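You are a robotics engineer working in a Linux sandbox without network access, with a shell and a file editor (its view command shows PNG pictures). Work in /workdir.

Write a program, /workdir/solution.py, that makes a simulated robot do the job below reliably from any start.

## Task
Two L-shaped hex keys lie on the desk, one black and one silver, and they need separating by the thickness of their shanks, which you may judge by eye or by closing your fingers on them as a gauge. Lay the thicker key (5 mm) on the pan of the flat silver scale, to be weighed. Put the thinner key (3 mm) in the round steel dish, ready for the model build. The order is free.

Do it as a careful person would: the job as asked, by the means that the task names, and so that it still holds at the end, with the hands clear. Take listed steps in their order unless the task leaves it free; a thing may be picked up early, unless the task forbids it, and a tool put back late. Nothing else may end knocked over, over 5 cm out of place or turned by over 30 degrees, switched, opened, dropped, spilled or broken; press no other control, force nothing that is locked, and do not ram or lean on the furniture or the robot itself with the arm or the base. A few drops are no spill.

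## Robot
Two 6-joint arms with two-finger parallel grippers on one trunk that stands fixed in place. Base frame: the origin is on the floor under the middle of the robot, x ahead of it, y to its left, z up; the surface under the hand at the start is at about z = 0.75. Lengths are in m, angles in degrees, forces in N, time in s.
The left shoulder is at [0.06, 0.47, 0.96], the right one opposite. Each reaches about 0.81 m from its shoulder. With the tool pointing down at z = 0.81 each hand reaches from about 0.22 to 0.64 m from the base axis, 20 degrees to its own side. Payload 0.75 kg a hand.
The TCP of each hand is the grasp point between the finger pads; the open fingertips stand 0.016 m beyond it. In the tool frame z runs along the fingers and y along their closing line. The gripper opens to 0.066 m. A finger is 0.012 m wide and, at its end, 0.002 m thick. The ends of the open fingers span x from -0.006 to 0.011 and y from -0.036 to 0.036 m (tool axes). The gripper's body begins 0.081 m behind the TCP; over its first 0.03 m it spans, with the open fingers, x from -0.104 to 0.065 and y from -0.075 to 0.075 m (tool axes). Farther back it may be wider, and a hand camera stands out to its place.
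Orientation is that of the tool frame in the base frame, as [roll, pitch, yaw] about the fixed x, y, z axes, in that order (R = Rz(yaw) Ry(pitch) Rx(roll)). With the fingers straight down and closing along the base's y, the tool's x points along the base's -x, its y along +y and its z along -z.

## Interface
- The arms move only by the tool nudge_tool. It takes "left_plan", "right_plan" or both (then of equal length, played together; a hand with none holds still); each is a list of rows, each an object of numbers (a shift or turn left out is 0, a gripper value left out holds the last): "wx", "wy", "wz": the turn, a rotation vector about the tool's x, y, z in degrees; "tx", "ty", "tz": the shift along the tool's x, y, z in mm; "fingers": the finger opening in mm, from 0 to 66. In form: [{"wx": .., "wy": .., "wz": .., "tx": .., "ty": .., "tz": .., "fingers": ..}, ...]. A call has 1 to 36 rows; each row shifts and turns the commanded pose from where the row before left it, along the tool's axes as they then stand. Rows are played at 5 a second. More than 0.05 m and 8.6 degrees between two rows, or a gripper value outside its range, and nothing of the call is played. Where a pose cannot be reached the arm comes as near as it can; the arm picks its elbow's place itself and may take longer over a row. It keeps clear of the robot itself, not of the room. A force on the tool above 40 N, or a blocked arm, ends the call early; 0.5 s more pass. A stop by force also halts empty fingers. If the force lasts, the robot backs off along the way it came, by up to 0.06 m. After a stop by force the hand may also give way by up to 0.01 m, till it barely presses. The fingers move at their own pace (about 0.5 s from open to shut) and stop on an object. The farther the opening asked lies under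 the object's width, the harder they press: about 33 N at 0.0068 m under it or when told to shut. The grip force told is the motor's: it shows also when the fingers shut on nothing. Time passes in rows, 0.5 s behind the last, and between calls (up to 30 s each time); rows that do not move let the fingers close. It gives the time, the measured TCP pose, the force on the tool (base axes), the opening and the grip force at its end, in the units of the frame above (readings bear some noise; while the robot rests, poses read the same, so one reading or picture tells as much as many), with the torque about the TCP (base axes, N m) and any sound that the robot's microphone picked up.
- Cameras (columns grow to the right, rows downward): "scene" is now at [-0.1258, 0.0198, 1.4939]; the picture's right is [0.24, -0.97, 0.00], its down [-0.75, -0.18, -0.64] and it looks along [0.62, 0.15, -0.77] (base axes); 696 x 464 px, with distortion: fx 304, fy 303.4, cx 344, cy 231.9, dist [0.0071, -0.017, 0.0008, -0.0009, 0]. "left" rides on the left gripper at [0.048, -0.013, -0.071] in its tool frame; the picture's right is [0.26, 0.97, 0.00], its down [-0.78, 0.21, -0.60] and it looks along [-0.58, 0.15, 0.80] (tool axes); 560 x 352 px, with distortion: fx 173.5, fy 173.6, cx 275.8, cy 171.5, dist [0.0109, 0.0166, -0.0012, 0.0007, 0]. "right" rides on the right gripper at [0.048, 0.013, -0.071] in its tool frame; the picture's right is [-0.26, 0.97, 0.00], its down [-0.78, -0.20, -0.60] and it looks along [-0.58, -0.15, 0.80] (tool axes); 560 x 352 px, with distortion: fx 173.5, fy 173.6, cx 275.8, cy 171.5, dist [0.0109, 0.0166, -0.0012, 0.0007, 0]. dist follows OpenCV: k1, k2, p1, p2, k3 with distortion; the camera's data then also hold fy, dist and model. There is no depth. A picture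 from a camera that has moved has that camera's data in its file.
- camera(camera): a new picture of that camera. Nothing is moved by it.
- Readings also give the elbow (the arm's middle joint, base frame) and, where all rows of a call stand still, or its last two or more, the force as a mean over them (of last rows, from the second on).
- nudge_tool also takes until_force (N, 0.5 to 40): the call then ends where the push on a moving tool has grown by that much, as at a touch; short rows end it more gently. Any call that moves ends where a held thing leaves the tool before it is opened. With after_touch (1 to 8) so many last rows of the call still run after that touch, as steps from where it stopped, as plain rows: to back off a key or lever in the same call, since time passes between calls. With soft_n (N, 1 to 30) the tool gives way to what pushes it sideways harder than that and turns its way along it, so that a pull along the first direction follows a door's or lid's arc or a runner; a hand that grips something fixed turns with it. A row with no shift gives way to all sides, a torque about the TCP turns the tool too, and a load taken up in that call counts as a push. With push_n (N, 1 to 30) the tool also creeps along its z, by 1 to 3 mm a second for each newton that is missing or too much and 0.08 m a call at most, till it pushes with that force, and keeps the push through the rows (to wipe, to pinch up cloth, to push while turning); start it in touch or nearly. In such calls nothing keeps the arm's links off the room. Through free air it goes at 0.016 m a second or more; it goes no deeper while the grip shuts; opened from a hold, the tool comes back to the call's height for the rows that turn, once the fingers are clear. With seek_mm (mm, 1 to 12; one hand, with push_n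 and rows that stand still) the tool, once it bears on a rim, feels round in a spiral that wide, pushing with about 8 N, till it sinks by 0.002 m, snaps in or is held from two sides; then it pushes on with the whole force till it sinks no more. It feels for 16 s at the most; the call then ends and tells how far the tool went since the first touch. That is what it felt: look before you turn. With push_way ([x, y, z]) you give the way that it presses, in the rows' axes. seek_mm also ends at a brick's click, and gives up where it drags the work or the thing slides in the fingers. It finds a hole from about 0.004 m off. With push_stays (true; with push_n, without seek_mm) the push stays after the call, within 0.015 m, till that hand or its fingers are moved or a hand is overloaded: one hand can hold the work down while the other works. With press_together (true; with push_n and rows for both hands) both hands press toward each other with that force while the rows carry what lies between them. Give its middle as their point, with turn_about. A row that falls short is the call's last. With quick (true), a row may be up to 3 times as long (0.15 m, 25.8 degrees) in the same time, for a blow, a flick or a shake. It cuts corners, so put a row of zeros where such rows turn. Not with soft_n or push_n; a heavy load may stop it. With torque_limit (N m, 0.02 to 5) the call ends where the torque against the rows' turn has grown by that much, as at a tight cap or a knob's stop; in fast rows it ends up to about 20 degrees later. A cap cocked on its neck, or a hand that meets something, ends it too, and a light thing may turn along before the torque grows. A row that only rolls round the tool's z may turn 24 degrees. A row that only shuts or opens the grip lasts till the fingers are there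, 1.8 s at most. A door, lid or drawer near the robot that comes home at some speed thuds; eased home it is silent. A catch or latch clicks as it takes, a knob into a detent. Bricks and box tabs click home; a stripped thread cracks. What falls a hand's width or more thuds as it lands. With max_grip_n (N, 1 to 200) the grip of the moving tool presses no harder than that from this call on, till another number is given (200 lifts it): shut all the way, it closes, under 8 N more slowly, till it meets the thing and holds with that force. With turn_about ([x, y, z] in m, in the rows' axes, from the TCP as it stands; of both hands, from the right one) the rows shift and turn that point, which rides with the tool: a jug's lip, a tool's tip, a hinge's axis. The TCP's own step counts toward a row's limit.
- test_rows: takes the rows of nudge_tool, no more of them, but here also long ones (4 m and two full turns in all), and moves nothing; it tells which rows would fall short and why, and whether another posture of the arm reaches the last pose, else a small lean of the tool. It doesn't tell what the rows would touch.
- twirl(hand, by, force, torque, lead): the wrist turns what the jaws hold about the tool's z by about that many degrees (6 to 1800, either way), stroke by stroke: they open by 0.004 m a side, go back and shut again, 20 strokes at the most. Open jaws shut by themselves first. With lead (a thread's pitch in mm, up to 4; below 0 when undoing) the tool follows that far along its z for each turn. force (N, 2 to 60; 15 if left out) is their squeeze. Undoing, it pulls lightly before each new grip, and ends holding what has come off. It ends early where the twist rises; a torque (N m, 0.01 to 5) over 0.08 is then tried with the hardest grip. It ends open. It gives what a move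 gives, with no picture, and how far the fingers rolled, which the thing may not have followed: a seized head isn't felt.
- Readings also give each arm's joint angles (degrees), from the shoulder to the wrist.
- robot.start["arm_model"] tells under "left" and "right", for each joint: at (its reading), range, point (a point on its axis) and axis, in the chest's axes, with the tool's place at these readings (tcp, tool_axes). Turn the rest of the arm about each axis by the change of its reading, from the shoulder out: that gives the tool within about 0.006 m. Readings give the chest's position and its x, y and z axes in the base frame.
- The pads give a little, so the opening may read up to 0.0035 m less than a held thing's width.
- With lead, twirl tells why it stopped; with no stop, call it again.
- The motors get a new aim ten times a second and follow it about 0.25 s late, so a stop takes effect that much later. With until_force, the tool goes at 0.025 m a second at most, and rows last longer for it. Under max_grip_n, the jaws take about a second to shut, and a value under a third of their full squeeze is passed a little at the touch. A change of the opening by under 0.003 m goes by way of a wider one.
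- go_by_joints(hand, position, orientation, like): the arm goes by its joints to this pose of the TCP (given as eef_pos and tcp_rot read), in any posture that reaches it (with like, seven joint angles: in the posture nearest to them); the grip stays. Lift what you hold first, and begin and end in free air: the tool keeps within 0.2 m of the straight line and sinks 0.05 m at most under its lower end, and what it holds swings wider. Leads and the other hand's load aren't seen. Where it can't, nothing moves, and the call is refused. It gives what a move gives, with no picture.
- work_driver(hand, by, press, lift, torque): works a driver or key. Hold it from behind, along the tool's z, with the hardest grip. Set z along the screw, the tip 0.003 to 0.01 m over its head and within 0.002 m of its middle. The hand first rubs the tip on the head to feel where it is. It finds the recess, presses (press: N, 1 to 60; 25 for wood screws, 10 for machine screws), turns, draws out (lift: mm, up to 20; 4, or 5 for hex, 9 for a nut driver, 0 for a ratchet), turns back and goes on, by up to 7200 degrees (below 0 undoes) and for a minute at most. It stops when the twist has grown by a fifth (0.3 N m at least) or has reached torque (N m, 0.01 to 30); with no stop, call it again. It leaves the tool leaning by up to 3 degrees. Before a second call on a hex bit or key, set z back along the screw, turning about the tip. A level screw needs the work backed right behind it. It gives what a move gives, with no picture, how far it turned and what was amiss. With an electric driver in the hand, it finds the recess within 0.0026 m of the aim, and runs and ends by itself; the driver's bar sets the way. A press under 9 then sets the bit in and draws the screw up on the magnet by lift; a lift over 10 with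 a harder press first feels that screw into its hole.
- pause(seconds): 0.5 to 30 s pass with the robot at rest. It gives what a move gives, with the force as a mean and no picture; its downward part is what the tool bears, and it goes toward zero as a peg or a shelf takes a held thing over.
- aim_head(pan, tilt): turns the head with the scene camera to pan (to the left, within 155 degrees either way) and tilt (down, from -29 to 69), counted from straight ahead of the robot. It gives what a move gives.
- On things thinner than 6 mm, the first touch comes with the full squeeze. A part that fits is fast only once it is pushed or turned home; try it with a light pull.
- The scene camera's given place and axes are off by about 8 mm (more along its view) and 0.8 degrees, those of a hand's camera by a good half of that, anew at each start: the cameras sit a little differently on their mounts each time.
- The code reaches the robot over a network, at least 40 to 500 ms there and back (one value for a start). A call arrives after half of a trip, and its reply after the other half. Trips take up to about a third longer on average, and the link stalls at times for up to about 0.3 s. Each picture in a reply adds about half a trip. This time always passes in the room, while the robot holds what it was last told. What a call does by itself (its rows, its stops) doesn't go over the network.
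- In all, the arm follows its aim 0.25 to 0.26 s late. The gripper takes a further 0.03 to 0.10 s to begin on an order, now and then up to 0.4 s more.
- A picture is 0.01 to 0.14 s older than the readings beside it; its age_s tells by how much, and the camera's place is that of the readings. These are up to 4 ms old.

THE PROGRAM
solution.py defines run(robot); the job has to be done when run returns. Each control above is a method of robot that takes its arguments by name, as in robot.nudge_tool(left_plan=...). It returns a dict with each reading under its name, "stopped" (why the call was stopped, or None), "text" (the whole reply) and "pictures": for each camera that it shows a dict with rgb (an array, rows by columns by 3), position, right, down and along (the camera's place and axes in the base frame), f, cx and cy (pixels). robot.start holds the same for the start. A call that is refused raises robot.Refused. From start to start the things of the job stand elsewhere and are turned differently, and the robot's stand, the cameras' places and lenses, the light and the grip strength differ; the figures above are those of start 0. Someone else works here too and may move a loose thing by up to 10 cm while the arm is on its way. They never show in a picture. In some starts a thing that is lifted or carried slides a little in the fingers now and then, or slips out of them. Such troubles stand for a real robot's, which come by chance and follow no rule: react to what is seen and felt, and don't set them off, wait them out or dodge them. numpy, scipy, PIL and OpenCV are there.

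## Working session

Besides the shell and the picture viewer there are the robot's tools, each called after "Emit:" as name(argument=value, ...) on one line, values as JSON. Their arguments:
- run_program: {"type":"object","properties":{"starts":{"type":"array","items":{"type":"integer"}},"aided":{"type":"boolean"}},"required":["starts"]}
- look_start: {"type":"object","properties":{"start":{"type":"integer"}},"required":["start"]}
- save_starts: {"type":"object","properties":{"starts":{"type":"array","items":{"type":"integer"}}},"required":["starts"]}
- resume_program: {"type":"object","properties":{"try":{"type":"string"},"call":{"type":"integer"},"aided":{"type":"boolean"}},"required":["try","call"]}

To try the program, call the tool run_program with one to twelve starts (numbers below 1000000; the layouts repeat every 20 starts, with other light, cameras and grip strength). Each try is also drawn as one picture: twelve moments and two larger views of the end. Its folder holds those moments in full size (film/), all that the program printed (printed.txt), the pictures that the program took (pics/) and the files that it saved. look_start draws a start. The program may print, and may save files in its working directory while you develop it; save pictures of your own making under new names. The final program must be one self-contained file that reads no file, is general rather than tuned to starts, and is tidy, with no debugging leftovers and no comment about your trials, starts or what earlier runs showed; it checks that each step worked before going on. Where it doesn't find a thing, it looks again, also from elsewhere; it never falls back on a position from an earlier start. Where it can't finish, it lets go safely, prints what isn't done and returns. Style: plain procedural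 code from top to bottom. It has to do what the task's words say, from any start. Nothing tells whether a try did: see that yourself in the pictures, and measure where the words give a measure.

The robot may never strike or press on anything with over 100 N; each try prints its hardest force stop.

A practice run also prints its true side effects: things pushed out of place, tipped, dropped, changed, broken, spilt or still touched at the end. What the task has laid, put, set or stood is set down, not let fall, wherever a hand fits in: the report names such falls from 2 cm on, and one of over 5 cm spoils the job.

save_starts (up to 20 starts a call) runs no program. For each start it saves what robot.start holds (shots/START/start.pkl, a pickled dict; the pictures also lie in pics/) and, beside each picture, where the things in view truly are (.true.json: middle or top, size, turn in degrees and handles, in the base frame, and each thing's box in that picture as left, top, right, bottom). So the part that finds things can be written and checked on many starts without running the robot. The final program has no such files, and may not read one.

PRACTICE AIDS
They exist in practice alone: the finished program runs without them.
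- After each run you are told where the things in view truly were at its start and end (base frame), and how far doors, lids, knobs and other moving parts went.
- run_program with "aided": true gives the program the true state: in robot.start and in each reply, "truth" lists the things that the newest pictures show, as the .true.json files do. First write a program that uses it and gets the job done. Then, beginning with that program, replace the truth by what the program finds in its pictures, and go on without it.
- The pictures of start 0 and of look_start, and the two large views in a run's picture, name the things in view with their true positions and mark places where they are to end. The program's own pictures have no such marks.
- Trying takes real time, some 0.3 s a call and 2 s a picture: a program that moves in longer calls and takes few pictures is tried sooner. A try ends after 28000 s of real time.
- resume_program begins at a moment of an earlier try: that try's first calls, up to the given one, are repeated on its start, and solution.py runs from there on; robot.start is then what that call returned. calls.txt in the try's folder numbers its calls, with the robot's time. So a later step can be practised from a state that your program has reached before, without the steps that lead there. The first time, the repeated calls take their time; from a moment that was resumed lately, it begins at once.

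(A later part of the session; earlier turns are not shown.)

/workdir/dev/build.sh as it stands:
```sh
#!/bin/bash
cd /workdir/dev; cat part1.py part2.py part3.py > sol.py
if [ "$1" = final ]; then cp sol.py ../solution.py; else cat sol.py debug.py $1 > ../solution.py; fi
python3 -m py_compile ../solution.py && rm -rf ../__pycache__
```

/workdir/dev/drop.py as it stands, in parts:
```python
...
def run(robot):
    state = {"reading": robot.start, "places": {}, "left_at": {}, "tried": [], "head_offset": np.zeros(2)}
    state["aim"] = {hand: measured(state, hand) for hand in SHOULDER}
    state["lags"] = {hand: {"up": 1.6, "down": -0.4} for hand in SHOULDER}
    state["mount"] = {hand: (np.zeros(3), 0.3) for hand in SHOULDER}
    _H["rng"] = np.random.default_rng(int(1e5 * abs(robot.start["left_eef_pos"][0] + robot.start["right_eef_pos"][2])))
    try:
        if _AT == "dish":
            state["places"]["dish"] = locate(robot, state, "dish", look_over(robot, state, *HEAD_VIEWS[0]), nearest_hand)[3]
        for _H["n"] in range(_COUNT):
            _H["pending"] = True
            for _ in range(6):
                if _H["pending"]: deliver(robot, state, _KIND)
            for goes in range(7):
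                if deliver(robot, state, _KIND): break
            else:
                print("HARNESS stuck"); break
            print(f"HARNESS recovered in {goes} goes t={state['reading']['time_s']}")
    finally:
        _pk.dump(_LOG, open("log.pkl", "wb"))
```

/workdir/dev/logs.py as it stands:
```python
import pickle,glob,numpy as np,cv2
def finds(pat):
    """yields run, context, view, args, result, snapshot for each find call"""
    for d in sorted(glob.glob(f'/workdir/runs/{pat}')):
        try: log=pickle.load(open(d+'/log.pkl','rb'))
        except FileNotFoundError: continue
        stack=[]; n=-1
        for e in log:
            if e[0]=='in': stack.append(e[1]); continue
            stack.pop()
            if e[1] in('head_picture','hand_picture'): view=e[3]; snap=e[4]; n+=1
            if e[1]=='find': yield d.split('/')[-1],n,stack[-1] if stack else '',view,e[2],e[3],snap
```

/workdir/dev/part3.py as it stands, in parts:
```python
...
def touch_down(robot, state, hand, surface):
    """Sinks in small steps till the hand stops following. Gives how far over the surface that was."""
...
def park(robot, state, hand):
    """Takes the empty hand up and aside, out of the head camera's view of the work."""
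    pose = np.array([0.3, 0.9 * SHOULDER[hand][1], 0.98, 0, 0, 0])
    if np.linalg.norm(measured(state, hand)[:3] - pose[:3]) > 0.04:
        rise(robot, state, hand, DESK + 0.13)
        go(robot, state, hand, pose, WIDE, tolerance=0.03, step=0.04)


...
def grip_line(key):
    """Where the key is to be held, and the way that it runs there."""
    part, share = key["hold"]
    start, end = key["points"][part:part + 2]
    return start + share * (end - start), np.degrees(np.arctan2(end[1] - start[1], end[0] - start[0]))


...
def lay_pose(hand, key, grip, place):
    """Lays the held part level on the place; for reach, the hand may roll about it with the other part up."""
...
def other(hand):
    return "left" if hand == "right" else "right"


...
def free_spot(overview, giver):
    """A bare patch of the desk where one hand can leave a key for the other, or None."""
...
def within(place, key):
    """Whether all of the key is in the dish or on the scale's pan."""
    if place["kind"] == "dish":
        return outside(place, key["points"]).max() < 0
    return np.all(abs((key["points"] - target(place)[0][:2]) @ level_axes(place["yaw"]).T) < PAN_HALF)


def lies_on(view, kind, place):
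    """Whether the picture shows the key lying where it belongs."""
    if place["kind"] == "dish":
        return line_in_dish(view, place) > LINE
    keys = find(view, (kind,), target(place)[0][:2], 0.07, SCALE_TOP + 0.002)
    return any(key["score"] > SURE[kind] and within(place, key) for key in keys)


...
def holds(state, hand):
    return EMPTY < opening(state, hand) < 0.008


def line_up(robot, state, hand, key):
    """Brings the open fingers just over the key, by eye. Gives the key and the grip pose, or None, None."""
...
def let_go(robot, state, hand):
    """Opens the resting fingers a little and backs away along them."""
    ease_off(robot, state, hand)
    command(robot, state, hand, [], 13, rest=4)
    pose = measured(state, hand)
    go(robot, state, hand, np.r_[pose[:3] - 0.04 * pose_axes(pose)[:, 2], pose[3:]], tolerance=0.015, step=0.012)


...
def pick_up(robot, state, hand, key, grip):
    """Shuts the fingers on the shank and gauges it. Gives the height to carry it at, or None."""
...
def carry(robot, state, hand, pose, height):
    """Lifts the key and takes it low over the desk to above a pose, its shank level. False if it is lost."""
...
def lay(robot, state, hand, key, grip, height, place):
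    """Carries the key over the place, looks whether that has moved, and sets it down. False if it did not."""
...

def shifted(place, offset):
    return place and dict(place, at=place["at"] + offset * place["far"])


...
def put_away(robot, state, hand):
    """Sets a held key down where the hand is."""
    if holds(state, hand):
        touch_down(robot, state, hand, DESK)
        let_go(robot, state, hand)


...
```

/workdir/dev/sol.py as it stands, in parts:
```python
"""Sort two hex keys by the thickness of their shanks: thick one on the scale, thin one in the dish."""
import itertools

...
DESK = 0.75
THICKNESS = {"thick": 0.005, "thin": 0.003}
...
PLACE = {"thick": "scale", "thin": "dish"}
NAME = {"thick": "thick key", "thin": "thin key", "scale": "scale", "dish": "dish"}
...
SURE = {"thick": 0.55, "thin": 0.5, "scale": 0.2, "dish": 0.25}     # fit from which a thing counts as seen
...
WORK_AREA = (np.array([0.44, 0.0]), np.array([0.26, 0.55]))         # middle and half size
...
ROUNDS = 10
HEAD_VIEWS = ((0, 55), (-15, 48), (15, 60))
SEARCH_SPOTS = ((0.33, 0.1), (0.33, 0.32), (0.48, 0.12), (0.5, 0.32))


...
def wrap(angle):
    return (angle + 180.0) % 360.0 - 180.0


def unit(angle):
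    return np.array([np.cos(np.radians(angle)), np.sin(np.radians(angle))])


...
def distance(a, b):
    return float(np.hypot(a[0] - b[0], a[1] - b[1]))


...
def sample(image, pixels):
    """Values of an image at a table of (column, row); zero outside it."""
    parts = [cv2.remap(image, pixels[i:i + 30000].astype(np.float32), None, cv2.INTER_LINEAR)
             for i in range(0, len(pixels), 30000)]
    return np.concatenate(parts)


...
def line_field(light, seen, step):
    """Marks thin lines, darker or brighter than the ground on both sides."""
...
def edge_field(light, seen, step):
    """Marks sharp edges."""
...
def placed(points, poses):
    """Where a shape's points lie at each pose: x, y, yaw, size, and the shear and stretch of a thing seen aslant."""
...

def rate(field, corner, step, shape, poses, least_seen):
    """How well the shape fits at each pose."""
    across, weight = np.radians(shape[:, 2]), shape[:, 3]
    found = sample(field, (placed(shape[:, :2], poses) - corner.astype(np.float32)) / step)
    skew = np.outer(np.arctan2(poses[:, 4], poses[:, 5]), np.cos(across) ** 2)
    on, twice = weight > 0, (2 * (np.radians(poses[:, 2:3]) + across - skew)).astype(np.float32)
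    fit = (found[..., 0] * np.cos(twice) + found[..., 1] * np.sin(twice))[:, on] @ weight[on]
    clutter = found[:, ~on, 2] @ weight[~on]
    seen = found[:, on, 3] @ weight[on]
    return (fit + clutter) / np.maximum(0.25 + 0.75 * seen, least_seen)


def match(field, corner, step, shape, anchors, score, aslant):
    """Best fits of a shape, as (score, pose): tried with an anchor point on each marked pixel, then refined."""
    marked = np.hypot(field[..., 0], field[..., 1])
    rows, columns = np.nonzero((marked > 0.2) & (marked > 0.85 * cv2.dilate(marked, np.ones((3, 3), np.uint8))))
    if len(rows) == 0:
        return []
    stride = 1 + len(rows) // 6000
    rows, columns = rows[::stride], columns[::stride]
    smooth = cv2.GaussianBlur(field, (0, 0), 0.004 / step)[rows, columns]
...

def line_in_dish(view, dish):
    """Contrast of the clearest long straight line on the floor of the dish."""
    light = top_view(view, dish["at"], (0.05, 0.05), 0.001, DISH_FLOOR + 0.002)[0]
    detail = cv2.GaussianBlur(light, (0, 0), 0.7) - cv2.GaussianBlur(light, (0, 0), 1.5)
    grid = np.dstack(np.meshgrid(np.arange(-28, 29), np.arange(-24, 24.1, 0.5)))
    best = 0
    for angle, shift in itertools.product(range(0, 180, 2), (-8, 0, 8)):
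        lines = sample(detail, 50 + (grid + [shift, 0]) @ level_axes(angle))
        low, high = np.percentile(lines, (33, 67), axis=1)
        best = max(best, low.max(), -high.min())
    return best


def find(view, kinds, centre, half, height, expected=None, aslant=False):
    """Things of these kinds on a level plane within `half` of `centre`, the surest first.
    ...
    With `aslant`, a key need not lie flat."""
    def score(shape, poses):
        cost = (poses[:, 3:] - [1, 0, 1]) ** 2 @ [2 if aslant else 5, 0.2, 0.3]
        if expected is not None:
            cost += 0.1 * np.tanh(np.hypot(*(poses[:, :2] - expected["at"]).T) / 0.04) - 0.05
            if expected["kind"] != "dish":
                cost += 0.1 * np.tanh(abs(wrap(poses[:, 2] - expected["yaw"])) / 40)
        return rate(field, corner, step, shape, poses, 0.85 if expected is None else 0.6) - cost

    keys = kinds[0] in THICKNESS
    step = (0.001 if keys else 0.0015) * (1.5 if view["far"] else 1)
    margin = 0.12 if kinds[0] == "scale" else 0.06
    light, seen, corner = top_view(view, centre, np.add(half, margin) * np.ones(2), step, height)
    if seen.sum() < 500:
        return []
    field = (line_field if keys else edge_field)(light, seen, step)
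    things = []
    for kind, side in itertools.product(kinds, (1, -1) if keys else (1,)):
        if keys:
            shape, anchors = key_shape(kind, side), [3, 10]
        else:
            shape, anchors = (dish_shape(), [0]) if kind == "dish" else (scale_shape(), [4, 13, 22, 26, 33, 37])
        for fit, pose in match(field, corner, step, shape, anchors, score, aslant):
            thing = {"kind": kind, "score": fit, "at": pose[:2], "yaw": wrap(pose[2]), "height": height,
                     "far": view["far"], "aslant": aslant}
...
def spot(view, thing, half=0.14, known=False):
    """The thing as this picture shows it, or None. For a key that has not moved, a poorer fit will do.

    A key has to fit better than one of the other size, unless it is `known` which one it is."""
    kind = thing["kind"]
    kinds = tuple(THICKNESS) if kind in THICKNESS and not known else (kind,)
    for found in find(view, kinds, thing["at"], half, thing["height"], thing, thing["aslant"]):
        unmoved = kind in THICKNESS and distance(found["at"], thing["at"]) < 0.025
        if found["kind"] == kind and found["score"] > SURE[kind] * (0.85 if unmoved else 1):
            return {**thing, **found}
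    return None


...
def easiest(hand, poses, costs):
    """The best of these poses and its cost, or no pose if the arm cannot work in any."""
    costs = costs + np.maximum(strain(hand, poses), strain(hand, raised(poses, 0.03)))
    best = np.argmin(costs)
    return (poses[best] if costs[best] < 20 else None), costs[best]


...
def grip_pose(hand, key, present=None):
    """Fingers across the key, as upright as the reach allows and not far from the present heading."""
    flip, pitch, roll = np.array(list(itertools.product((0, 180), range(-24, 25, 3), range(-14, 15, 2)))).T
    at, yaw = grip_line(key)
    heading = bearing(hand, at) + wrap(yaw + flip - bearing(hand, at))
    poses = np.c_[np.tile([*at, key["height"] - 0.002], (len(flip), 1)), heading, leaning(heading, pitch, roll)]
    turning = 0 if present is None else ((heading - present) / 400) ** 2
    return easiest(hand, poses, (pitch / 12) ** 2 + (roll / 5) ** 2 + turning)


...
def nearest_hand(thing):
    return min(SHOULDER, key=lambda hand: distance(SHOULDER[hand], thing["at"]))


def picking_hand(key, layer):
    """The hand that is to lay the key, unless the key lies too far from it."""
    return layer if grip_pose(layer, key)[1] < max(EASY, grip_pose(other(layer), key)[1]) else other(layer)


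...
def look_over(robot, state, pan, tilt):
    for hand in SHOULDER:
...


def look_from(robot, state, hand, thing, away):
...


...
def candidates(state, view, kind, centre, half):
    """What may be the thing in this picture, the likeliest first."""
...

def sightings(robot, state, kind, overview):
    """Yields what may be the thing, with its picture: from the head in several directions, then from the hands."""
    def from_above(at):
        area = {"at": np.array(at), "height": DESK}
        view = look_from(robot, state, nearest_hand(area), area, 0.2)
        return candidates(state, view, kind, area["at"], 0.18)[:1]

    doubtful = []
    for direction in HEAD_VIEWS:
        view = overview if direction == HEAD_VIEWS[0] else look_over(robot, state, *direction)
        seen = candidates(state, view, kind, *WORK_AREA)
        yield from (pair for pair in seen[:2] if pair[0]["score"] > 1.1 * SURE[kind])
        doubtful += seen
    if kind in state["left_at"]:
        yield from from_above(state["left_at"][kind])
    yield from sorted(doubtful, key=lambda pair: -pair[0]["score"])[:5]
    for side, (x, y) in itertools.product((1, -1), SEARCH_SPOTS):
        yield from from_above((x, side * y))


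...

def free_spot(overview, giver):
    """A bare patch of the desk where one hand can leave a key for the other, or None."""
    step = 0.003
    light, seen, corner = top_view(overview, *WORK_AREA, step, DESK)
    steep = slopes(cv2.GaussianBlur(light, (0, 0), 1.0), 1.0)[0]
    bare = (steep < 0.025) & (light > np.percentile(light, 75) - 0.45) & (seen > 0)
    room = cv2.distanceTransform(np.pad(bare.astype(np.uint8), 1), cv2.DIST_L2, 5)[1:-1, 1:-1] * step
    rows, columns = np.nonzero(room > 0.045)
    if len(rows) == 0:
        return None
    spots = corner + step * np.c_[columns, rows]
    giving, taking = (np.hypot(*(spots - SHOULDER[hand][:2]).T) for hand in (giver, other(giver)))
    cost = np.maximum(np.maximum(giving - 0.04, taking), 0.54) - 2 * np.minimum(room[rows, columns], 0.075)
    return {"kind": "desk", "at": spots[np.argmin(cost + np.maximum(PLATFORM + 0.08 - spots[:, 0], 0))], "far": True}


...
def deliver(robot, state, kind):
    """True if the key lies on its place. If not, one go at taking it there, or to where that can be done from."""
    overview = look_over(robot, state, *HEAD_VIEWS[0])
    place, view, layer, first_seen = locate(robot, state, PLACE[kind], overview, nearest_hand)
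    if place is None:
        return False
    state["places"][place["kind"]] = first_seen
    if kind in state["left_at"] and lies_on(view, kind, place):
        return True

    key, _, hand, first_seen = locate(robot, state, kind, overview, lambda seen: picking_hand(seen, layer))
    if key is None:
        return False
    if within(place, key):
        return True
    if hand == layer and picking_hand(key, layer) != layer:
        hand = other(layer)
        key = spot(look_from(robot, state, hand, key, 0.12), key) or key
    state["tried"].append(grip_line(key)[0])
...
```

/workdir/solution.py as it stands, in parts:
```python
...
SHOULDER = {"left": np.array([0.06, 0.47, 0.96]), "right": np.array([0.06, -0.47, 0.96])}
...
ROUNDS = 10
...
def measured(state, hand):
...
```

```bash
cd /workdir/dev; for i in 1 2 3; do cp part$i.py part${i}_v5.py; done; python3 - <<'E'
def sub(f,a,b):
    s=open(f).read(); assert s.count(a)==1,(f,a,s.count(a)); open(f,'w').write(s.replace(a,b))

# ---- part 1
sub('part1.py','''"""Sort two hex keys by the thickness of their shanks: thick one on the scale, thin one in the dish."""
''','''"""Sorts two hex keys by the thickness of their shanks: the thick one onto the scale, the thin one into the dish.

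The head camera finds the things, a hand camera lines the fingers up, and the shut fingers gauge the shank.
Every round looks afresh, so a key that was moved or has slipped is simply fetched from where it now lies.
"""
''')
sub('part1.py','''HEAD_VIEWS = ((0, 55), (-15, 48), (15, 60))
SEARCH_SPOTS = ((0.33, 0.1), (0.33, 0.32), (0.48, 0.12), (0.5, 0.32))
''','''HEAD_VIEWS = ((0, 55), (-15, 48), (15, 60))     # pan and tilt
SEARCH_GRID = [(x, y) for y in (0.11, 0.32, -0.11, -0.32) for x in (0.33, 0.49)]    # where the hands look around
''')

# ---- part 2
s=open('part2.py').read()
a,b=s.index('def rate('),s.index('def line_in_dish')
s=s[:a]+'''def rate(search, shape, poses):
    """How well the shape fits at each pose, less a cost for being out of shape or not where it is expected."""
    expected, across, weight = search["expected"], np.radians(shape[:, 2]), shape[:, 3]
    pixels = (placed(shape[:, :2], poses) - search["corner"].astype(np.float32)) / search["step"]
    found = sample(search["field"], pixels)
    skew = np.outer(np.arctan2(poses[:, 4], poses[:, 5]), np.cos(across) ** 2)
    on, twice = weight > 0, (2 * (np.radians(poses[:, 2:3]) + across - skew)).astype(np.float32)
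    fit = (found[..., 0] * np.cos(twice) + found[..., 1] * np.sin(twice))[:, on] @ weight[on]
    clutter = found[:, ~on, 2] @ weight[~on]
    seen = np.maximum(0.25 + 0.75 * found[:, on, 3] @ weight[on], 0.6 if expected else 0.85)
    cost = (poses[:, 3:] - [1, 0, 1]) ** 2 @ [2 if search["aslant"] else 5, 0.2, 0.3]
    if expected:
        cost += 0.1 * np.tanh(np.hypot(*(poses[:, :2] - expected["at"]).T) / 0.04) - 0.05
        if expected["kind"] != "dish":
            cost += 0.1 * np.tanh(abs(wrap(poses[:, 2] - expected["yaw"])) / 40)
    return (fit + clutter) / seen - cost


def match(search, shape, anchors):
    """Best fits of a shape, as (score, pose): tried with an anchor point on each marked pixel, then refined."""
    field, step, aslant = search["field"], search["step"], search["aslant"]
    marked = np.hypot(field[..., 0], field[..., 1])
    rows, columns = np.nonzero((marked > 0.2) & (marked > 0.85 * cv2.dilate(marked, np.ones((3, 3), np.uint8))))
    if len(rows) == 0:
        return []
    stride = 1 + len(rows) // 6000
    rows, columns = rows[::stride], columns[::stride]
    smooth = cv2.GaussianBlur(field, (0, 0), 0.004 / step)[rows, columns]
    across = np.degrees(np.arctan2(smooth[:, 1], smooth[:, 0])) / 2
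    poses = []
    for (x, y, direction, _), turn in itertools.product(shape[anchors], (-3, 0, 3, 177, 180, 183)):
        yaw = across - direction + turn
        place = search["corner"] + step * np.c_[columns, rows] - x * unit(yaw).T - y * unit(yaw + 90).T
        poses.append(np.c_[place, yaw, np.tile([1, 0, 1], (len(yaw), 1))])
    poses = np.vstack(poses)
    scores = rate(search, shape, poses)
    ways = [(0, -1, 1)] * 4 + [(0, -1, 1) if aslant else (0,)] * 2
    moves = np.array(list(itertools.product(*ways))) * [step, step, 1.5, 0.025, 0.12, 0.1]
    play = np.array([0.22 if aslant else 0.12, 0.7, 0.45])
    fits = []
    for _ in range(8):
        pose = poses[np.argmax(scores)]
        scores[(np.hypot(*(poses[:, :2] - pose[:2]).T) < 0.008) & (abs(wrap(poses[:, 2] - pose[2])) < 20)] = -9
        for reach in (2, 1, 1, 1, 0.5, 0.5, 0.25, 0.25):
            tries = pose + reach * moves
            tries[:, 3:] = np.clip(tries[:, 3:], [1, 0, 1] - play, [1, 0, 1] + play)
            pose = tries[np.argmax(rate(search, shape, tries))]
        fits.append((float(rate(search, shape, pose[None])[0]), pose))
    return fits


'''+s[b:]
a,b=s.index('    def score(shape, poses):'),s.index('    keys = kinds[0] in THICKNESS')
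s=s[:a]+s[b:]
open('part2.py','w').write(s)
sub('part2.py','''    field = (line_field if keys else edge_field)(light, seen, step)
''','''    field = line_field(light, seen, step) if keys else edge_field(light, seen, step)
    search = {"field": field, "corner": corner, "step": step, "expected": expected, "aslant": aslant}
''')
sub('part2.py','match(field, corner, step, shape, anchors, score, aslant):','match(search, shape, anchors):')

# ---- part 3
sub('part3.py','''        unmoved = kind in THICKNESS and distance(found["at"], thing["at"]) < 0.025
        if found["kind"] == kind and found["score"] > SURE[kind] * (0.85 if unmoved else 1):
''','''        unmoved = np.exp(-(distance(found["at"], thing["at"]) / 0.02) ** 2) if kind in THICKNESS else 0
        if found["kind"] == kind and found["score"] > SURE[kind] * (1 - 0.3 * unmoved):
''')
sub('part3.py','''    return easiest(hand, poses, (pitch / 12) ** 2 + (roll / 5) ** 2 + turning)
''','''    shallow = 0.001 * roll / THICKNESS[key["kind"]]     # rolling lifts one fingertip off the desk
    return easiest(hand, poses, (pitch / 12) ** 2 + shallow ** 2 + turning)
''')
s=open('part3.py').read()
a,b=s.index('def sightings('),s.index('def free_spot')
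s=s[:a]+'''def look_around(robot, state, kind, at):
    """What is likeliest to be the thing, as a hand sees the desk around this point."""
    area = {"at": np.array(at), "height": DESK}
    view = look_from(robot, state, nearest_hand(area), area, 0.2)
    return candidates(state, view, kind, area["at"], 0.18)[:1]


def sightings(robot, state, kind, overview):
    """Yields what may be the thing, with its picture: from the head in several directions, then from the hands."""
    doubtful = []
    for direction in HEAD_VIEWS:
        view = overview if direction == HEAD_VIEWS[0] else look_over(robot, state, *direction)
        seen = candidates(state, view, kind, *WORK_AREA)
        yield from (pair for pair in seen[:2] if pair[0]["score"] > 1.1 * SURE[kind])
        doubtful += seen
    if kind in state["left_at"]:
        yield from look_around(robot, state, kind, state["left_at"][kind])
    yield from sorted(doubtful, key=lambda pair: -pair[0]["score"])[:5]
    for at in SEARCH_GRID:
        yield from look_around(robot, state, kind, at)


def locate(robot, state, kind, overview, layer=None):
    """Finds a thing and, unless it is the scale in plain view, confirms it from close by.

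    Gives the thing, its picture, the hand that is to go there, and the first sighting."""
    checked = []
    for guess, view in sightings(robot, state, kind, overview):
        hand = picking_hand(guess, layer) if layer else nearest_hand(guess)
        if kind == "scale" and guess["score"] > SURE[kind]:
            return guess, view, hand, guess
        if all(distance(guess["at"], earlier["at"]) > 0.03 or guess["score"] > earlier["score"] + 0.1
               for earlier in checked):
            checked.append(guess)
            for away in (0.12, 0.22):
                view = look_from(robot, state, hand, guess, away)
                thing = spot(view, guess)
                if thing and thing["score"] + guess["score"] > 2.2 * SURE[kind]:
                    return thing, view, hand, guess
    print(f"The {NAME[kind]} is not to be seen.")
    return None, None, None, None


'''+s[b:]
open('part3.py','w').write(s)
sub('part3.py','locate(robot, state, PLACE[kind], overview, nearest_hand)','locate(robot, state, PLACE[kind], overview)')
sub('part3.py','locate(robot, state, kind, overview, lambda seen: picking_hand(seen, layer))','locate(robot, state, kind, overview, layer)')
E
sed -i 's/look_over(robot, state, \*HEAD_VIEWS\[0\]), nearest_hand)/look_over(robot, state, *HEAD_VIEWS[0]))/' drop*.py
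./build.sh; awk 'length>120{print FILENAME": "FNR": "length}' part?.py
python3 - <<'E'
import os,sys,re; os.chdir('/workdir/dev'); sys.path.insert(0,'.')
from sol import *
from logs import finds
n_=0
for run,n,ctx,view,args,out,snap in finds('014_start79'):
    kinds,centre,half,height=args[:4]
    if len(args)>4 and isinstance(args[4],dict): o=find(view,kinds,centre,half,height,args[4],args[5])
    elif ctx=='lies_on': o=find(view,kinds,centre,half,height)
    else: continue
    print(n,[round(t['score'],3) for t in out[:2]],[round(t['score'],3) for t in o[:2]],end=' ; ')
src=open('sol.py').read()
print()
for name in re.findall(r'^([A-Z_]+(?:, [A-Z_]+)*) =',src,re.M):
    for x in name.split(', '):
        if len(re.findall(r'\b'+x+r'\b',src))<2: print('unused',x)
for x in re.findall(r'^def (\w+)',src,re.M):
    if len(re.findall(r'\b'+x+r'\b',src))<2: print('unused',x)
E
sed -n '/^def deliver/,$p' part3.py
```

```text
1 [0.873] [0.873] ; 2 [0.917] [0.917] ; 3 [0.821] [0.821] ; 5 [0.527] [0.527] ; 6 [0.758] [0.758] ; 7 [0.786] [0.786] ; 8 [0.68] [0.68] ; 9 [0.427] [0.427] ; 10 [] [] ; 11 [0.905, 0.385] [0.905, 0.385] ; 12 [] [] ; 14 [0.549] [0.549] ; 15 [] [] ; 16 [0.915, 0.393] [0.915, 0.393] ; 17 [0.915] [0.915] ; 18 [0.802] [0.802] ; 19 [0.361] [0.361] ; 21 [0.519] [0.519] ; 22 [0.665, 0.321] [0.665, 0.321] ; 
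def deliver(robot, state, kind):
    """True if the key lies on its place. If not, one go at taking it there, or to where that can be done from."""
    overview = look_over(robot, state, *HEAD_VIEWS[0])
    place, view, layer, first_seen = locate(robot, state, PLACE[kind], overview)
    if place is None:
        return False
    state["places"][place["kind"]] = first_seen
    if kind in state["left_at"] and lies_on(view, kind, place):
        return True

    key, _, hand, first_seen = locate(robot, state, kind, overview, layer)
    if key is None:
        return False
    if within(place, key):
        return True
    if hand == layer and picking_hand(key, layer) != layer:
        hand = other(layer)
        key = spot(look_from(robot, state, hand, key, 0.12), key) or key
    state["tried"].append(grip_line(key)[0])
    key, grip = line_up(robot, state, hand, key)
    if key is None:
        return False

    # Head and hand place the key a little differently; the same then holds for a place that the head saw.
    offset = (key["at"] - first_seen["at"]) * first_seen["far"]
    if np.hypot(*offset) > 0.05:
        return False
    state["head_offset"] = state["head_offset"] + offset
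    state["places"] = {name: shifted(seen, offset) for name, seen in state["places"].items()}
    place = shifted(place, offset)
    if hand != layer or lay_pose(hand, key, grip, place)[0] is None:
        place = shifted(free_spot(overview, hand), offset)
    if place is None or lay_pose(hand, key, grip, place)[0] is None:
        return False
    height = pick_up(robot, state, hand, key, grip)
    if height is not None:
        state["tried"].clear()
        laid = lay(robot, state, hand, key, grip, height, place)
        if not laid and holds(state, hand) and carry(robot, state, hand, grip, height):
            put_away(robot, state, hand)
        state["left_at"][kind] = measured(state, hand)[:2]
    return False


def put_away(robot, state, hand):
    """Sets a held key down where the hand is."""
    if holds(state, hand):
        touch_down(robot, state, hand, DESK)
        let_go(robot, state, hand)


def run(robot):
    state = {"reading": robot.start, "places": {}, "left_at": {}, "tried": [], "head_offset": np.zeros(2)}
    state["aim"] = {hand: measured(state, hand) for hand in SHOULDER}
    state["lags"] = {hand: {"up": 1.6, "down": -0.4} for hand in SHOULDER}
    state["mount"] = {hand: (np.zeros(3), 0.3) for hand in SHOULDER}
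    done, in_a_row = dict.fromkeys(THICKNESS, False), 0
    try:
        for kind in ROUNDS * list(THICKNESS):
            done[kind] = deliver(robot, state, kind)
            in_a_row = in_a_row + 1 if done[kind] else 0
            if in_a_row == len(done):
                break
    except robot.Refused as refusal:
        print(f"The robot refused a call: {refusal}")
    for hand in SHOULDER:
        put_away(robot, state, hand)
        park(robot, state, hand)
    for kind in THICKNESS:
        print(f"{'Done' if done[kind] else 'Not done'}: the {NAME[kind]} to the {NAME[PLACE[kind]]}.")
```

```bash
cd /workdir/dev; python3 - <<'E'
import pickle,glob,numpy as np
from sol import *
res=[]
for d in sorted(glob.glob('/workdir/runs/0[01]*_*')):
    if d.split('/')[-1]<'007': continue
    try: log=pickle.load(open(d+'/log.pkl','rb'))
    except FileNotFoundError: continue
    head={}; 
    for e in log:
        if e[0]!='out': continue
        if e[1]=='find':
            for t in e[3]:
                if t['far'] and t['kind'] in THICKNESS and t['score']>0.55 and t['kind'] not in head: head[t['kind']]=t['at']
        if e[1]=='line_up':
            k=e[2][1]['kind']
            if e[3][0] is not None and k in head:
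                res.append((round(1000*distance(e[3][0]['at'],head[k])),d[-7:],k,(1000*(e[3][0]['at']-head[k])).round())); break
            head.pop(k,None)
res.sort(key=lambda r:r[0]); print([r[0] for r in res]); print(res[-6:])
E
```

```text
Traceback (most recent call last):
  File "<stdin>", line 13, in <module>
KeyError: 'far'
```

```bash
cd /workdir/dev; python3 - <<'E'
import pickle,glob,numpy as np
from sol import *
res=[]
for d in sorted(glob.glob('/workdir/runs/0[01]*_*')):
    if d.split('/')[-1]<'007': continue
    try: log=pickle.load(open(d+'/log.pkl','rb'))
    except FileNotFoundError: continue
    head={}; 
    for e in log:
        if e[0]!='out': continue
        if e[1]=='find':
            for t in e[3]:
                if t.get('far') and t['kind'] in THICKNESS and t['score']>0.55 and t['kind'] not in head: head[t['kind']]=t['at']
        if e[1]=='line_up':
            k=e[2][1]['kind']
            if e[3] is not None and e[3][0] is not None and k in head:
                res.append((round(1000*distance(e[3][0]['at'],head[k])),d[-7:],k,(1000*(e[3][0]['at']-head[k])).round())); break
            head.pop(k,None)
res.sort(key=lambda r:r[0]); print([r[0] for r in res]); print(res[-6:])
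E
```

```text
[3, 3, 5, 5, 7, 8, 8, 8, 9, 9, 9, 9, 10, 10, 10, 11, 12, 13, 13, 13, 13, 14, 14, 14, 15, 15, 15, 17, 18, 20, 20, 21, 21, 22, 22, 26, 31, 33, 34]
[(22, 'start70', 'thick', array([-21.,  -1.])), (22, 'start70', 'thick', array([-22.,  -3.])), (26, 'start67', 'thin', array([-16., -21.])), (31, 'start65', 'thick', array([  3., -31.])), (33, 'start65', 'thick', array([  1., -33.])), (34, 'start83', 'thin', array([-34.,   3.]))]
```

```bash
cd /workdir/dev; python3 - <<'E'
s=open('part3.py').read()
a=s.index('def shifted(')
s=s[:a]+'''def put_away(robot, state, hand):
    """Sets a held key down where the hand is."""
    if holds(state, hand):
        touch_down(robot, state, hand, DESK)
        let_go(robot, state, hand)


def transfer(robot, state, hand, key, grip, place):
    """Picks the key up and lays it on the place; where it cannot be laid, it is put back."""
    height = pick_up(robot, state, hand, key, grip)
    if height is None:
        return
    state["tried"].clear()
    if not lay(robot, state, hand, key, grip, height, place) and holds(state, hand):
        carry(robot, state, hand, grip, height)
        put_away(robot, state, hand)
    state["left_at"][key["kind"]] = measured(state, hand)[:2]


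# ---------------------------------------------------------------- the job

def shifted(place, offset):
    """A place that the head saw, moved by this offset."""
    return dict(place, at=place["at"] + offset) if place and place["far"] else place


def deliver(robot, state, kind):
    """True if the key lies on its place. If not, one go at taking it there, or to where that can be done from."""
    overview = look_over(robot, state, *HEAD_VIEWS[0])
    place, view, layer, first_seen = locate(robot, state, PLACE[kind], overview)
    if place is None:
        return False
    state["places"][place["kind"]] = first_seen
    if kind in state["left_at"] and lies_on(view, kind, place):
        return True

    key, _, hand, first_seen = locate(robot, state, kind, overview, layer)
    if key is None:
        return False
    if within(place, key):
        return True
    if hand == layer and picking_hand(key, layer) != layer:
        hand = other(layer)
        key = spot(look_from(robot, state, hand, key, 0.12), key) or key
    state["tried"].append(grip_line(key)[0])
    key, grip = line_up(robot, state, hand, key)
    if key is None:
        return False

    # Head and hand place the key a little differently; the same then holds for a place that the head saw.
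    difference = key["at"] - first_seen["at"] if first_seen["far"] else np.zeros(2)
    offset = np.clip(difference, -0.04, 0.04)
    state["head_offset"] = state["head_offset"] + offset
    state["places"] = {name: shifted(seen, offset) for name, seen in state["places"].items()}
    if np.any(offset != difference):
        print(f"The {NAME[kind]} may have been moved; looking again.")
        return False

    place = shifted(place, offset)
    if hand != layer or lay_pose(hand, key, grip, place)[0] is None:
        place = shifted(free_spot(overview, hand), offset)
    if place and lay_pose(hand, key, grip, place)[0] is not None:
        transfer(robot, state, hand, key, grip, place)
    return False


def run(robot):
    state = {
        "reading": robot.start,
        "lags": {hand: {"up": 1.6, "down": -0.4} for hand in SHOULDER},     # of each shoulder, in degrees
        "mount": {hand: (np.zeros(3), 0.3) for hand in SHOULDER},           # each hand camera's error, and its fit
        "head_offset": np.zeros(2),
        "places": {},           # the scale and the dish as last seen
        "left_at": {},          # where a hand last let go of each key, or lost it
        "tried": [],            # holds that have not led to a grip
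    }
    state["aim"] = {hand: measured(state, hand) for hand in SHOULDER}
    done, in_a_row = dict.fromkeys(THICKNESS, False), 0
    try:
        for kind in ROUNDS * list(THICKNESS):
            done[kind] = deliver(robot, state, kind)
            in_a_row = in_a_row + 1 if done[kind] else 0
            if in_a_row == len(done):
                break
    except robot.Refused as refusal:
        print(f"The robot refused a call: {refusal}")
    for hand in SHOULDER:
        put_away(robot, state, hand)
        park(robot, state, hand)
    for kind in THICKNESS:
        print(f"{'Done' if done[kind] else 'Not done'}: the {NAME[kind]} to the {NAME[PLACE[kind]]}.")
'''
open('part3.py','w').write(s)
E
./build.sh final; awk 'length>120{print FILENAME": "FNR": "length}' ../solution.py; wc -l ../solution.py; grep -n "pickle\|open(\|truth" ../solution.py
```

```text
958 ../solution.py
```

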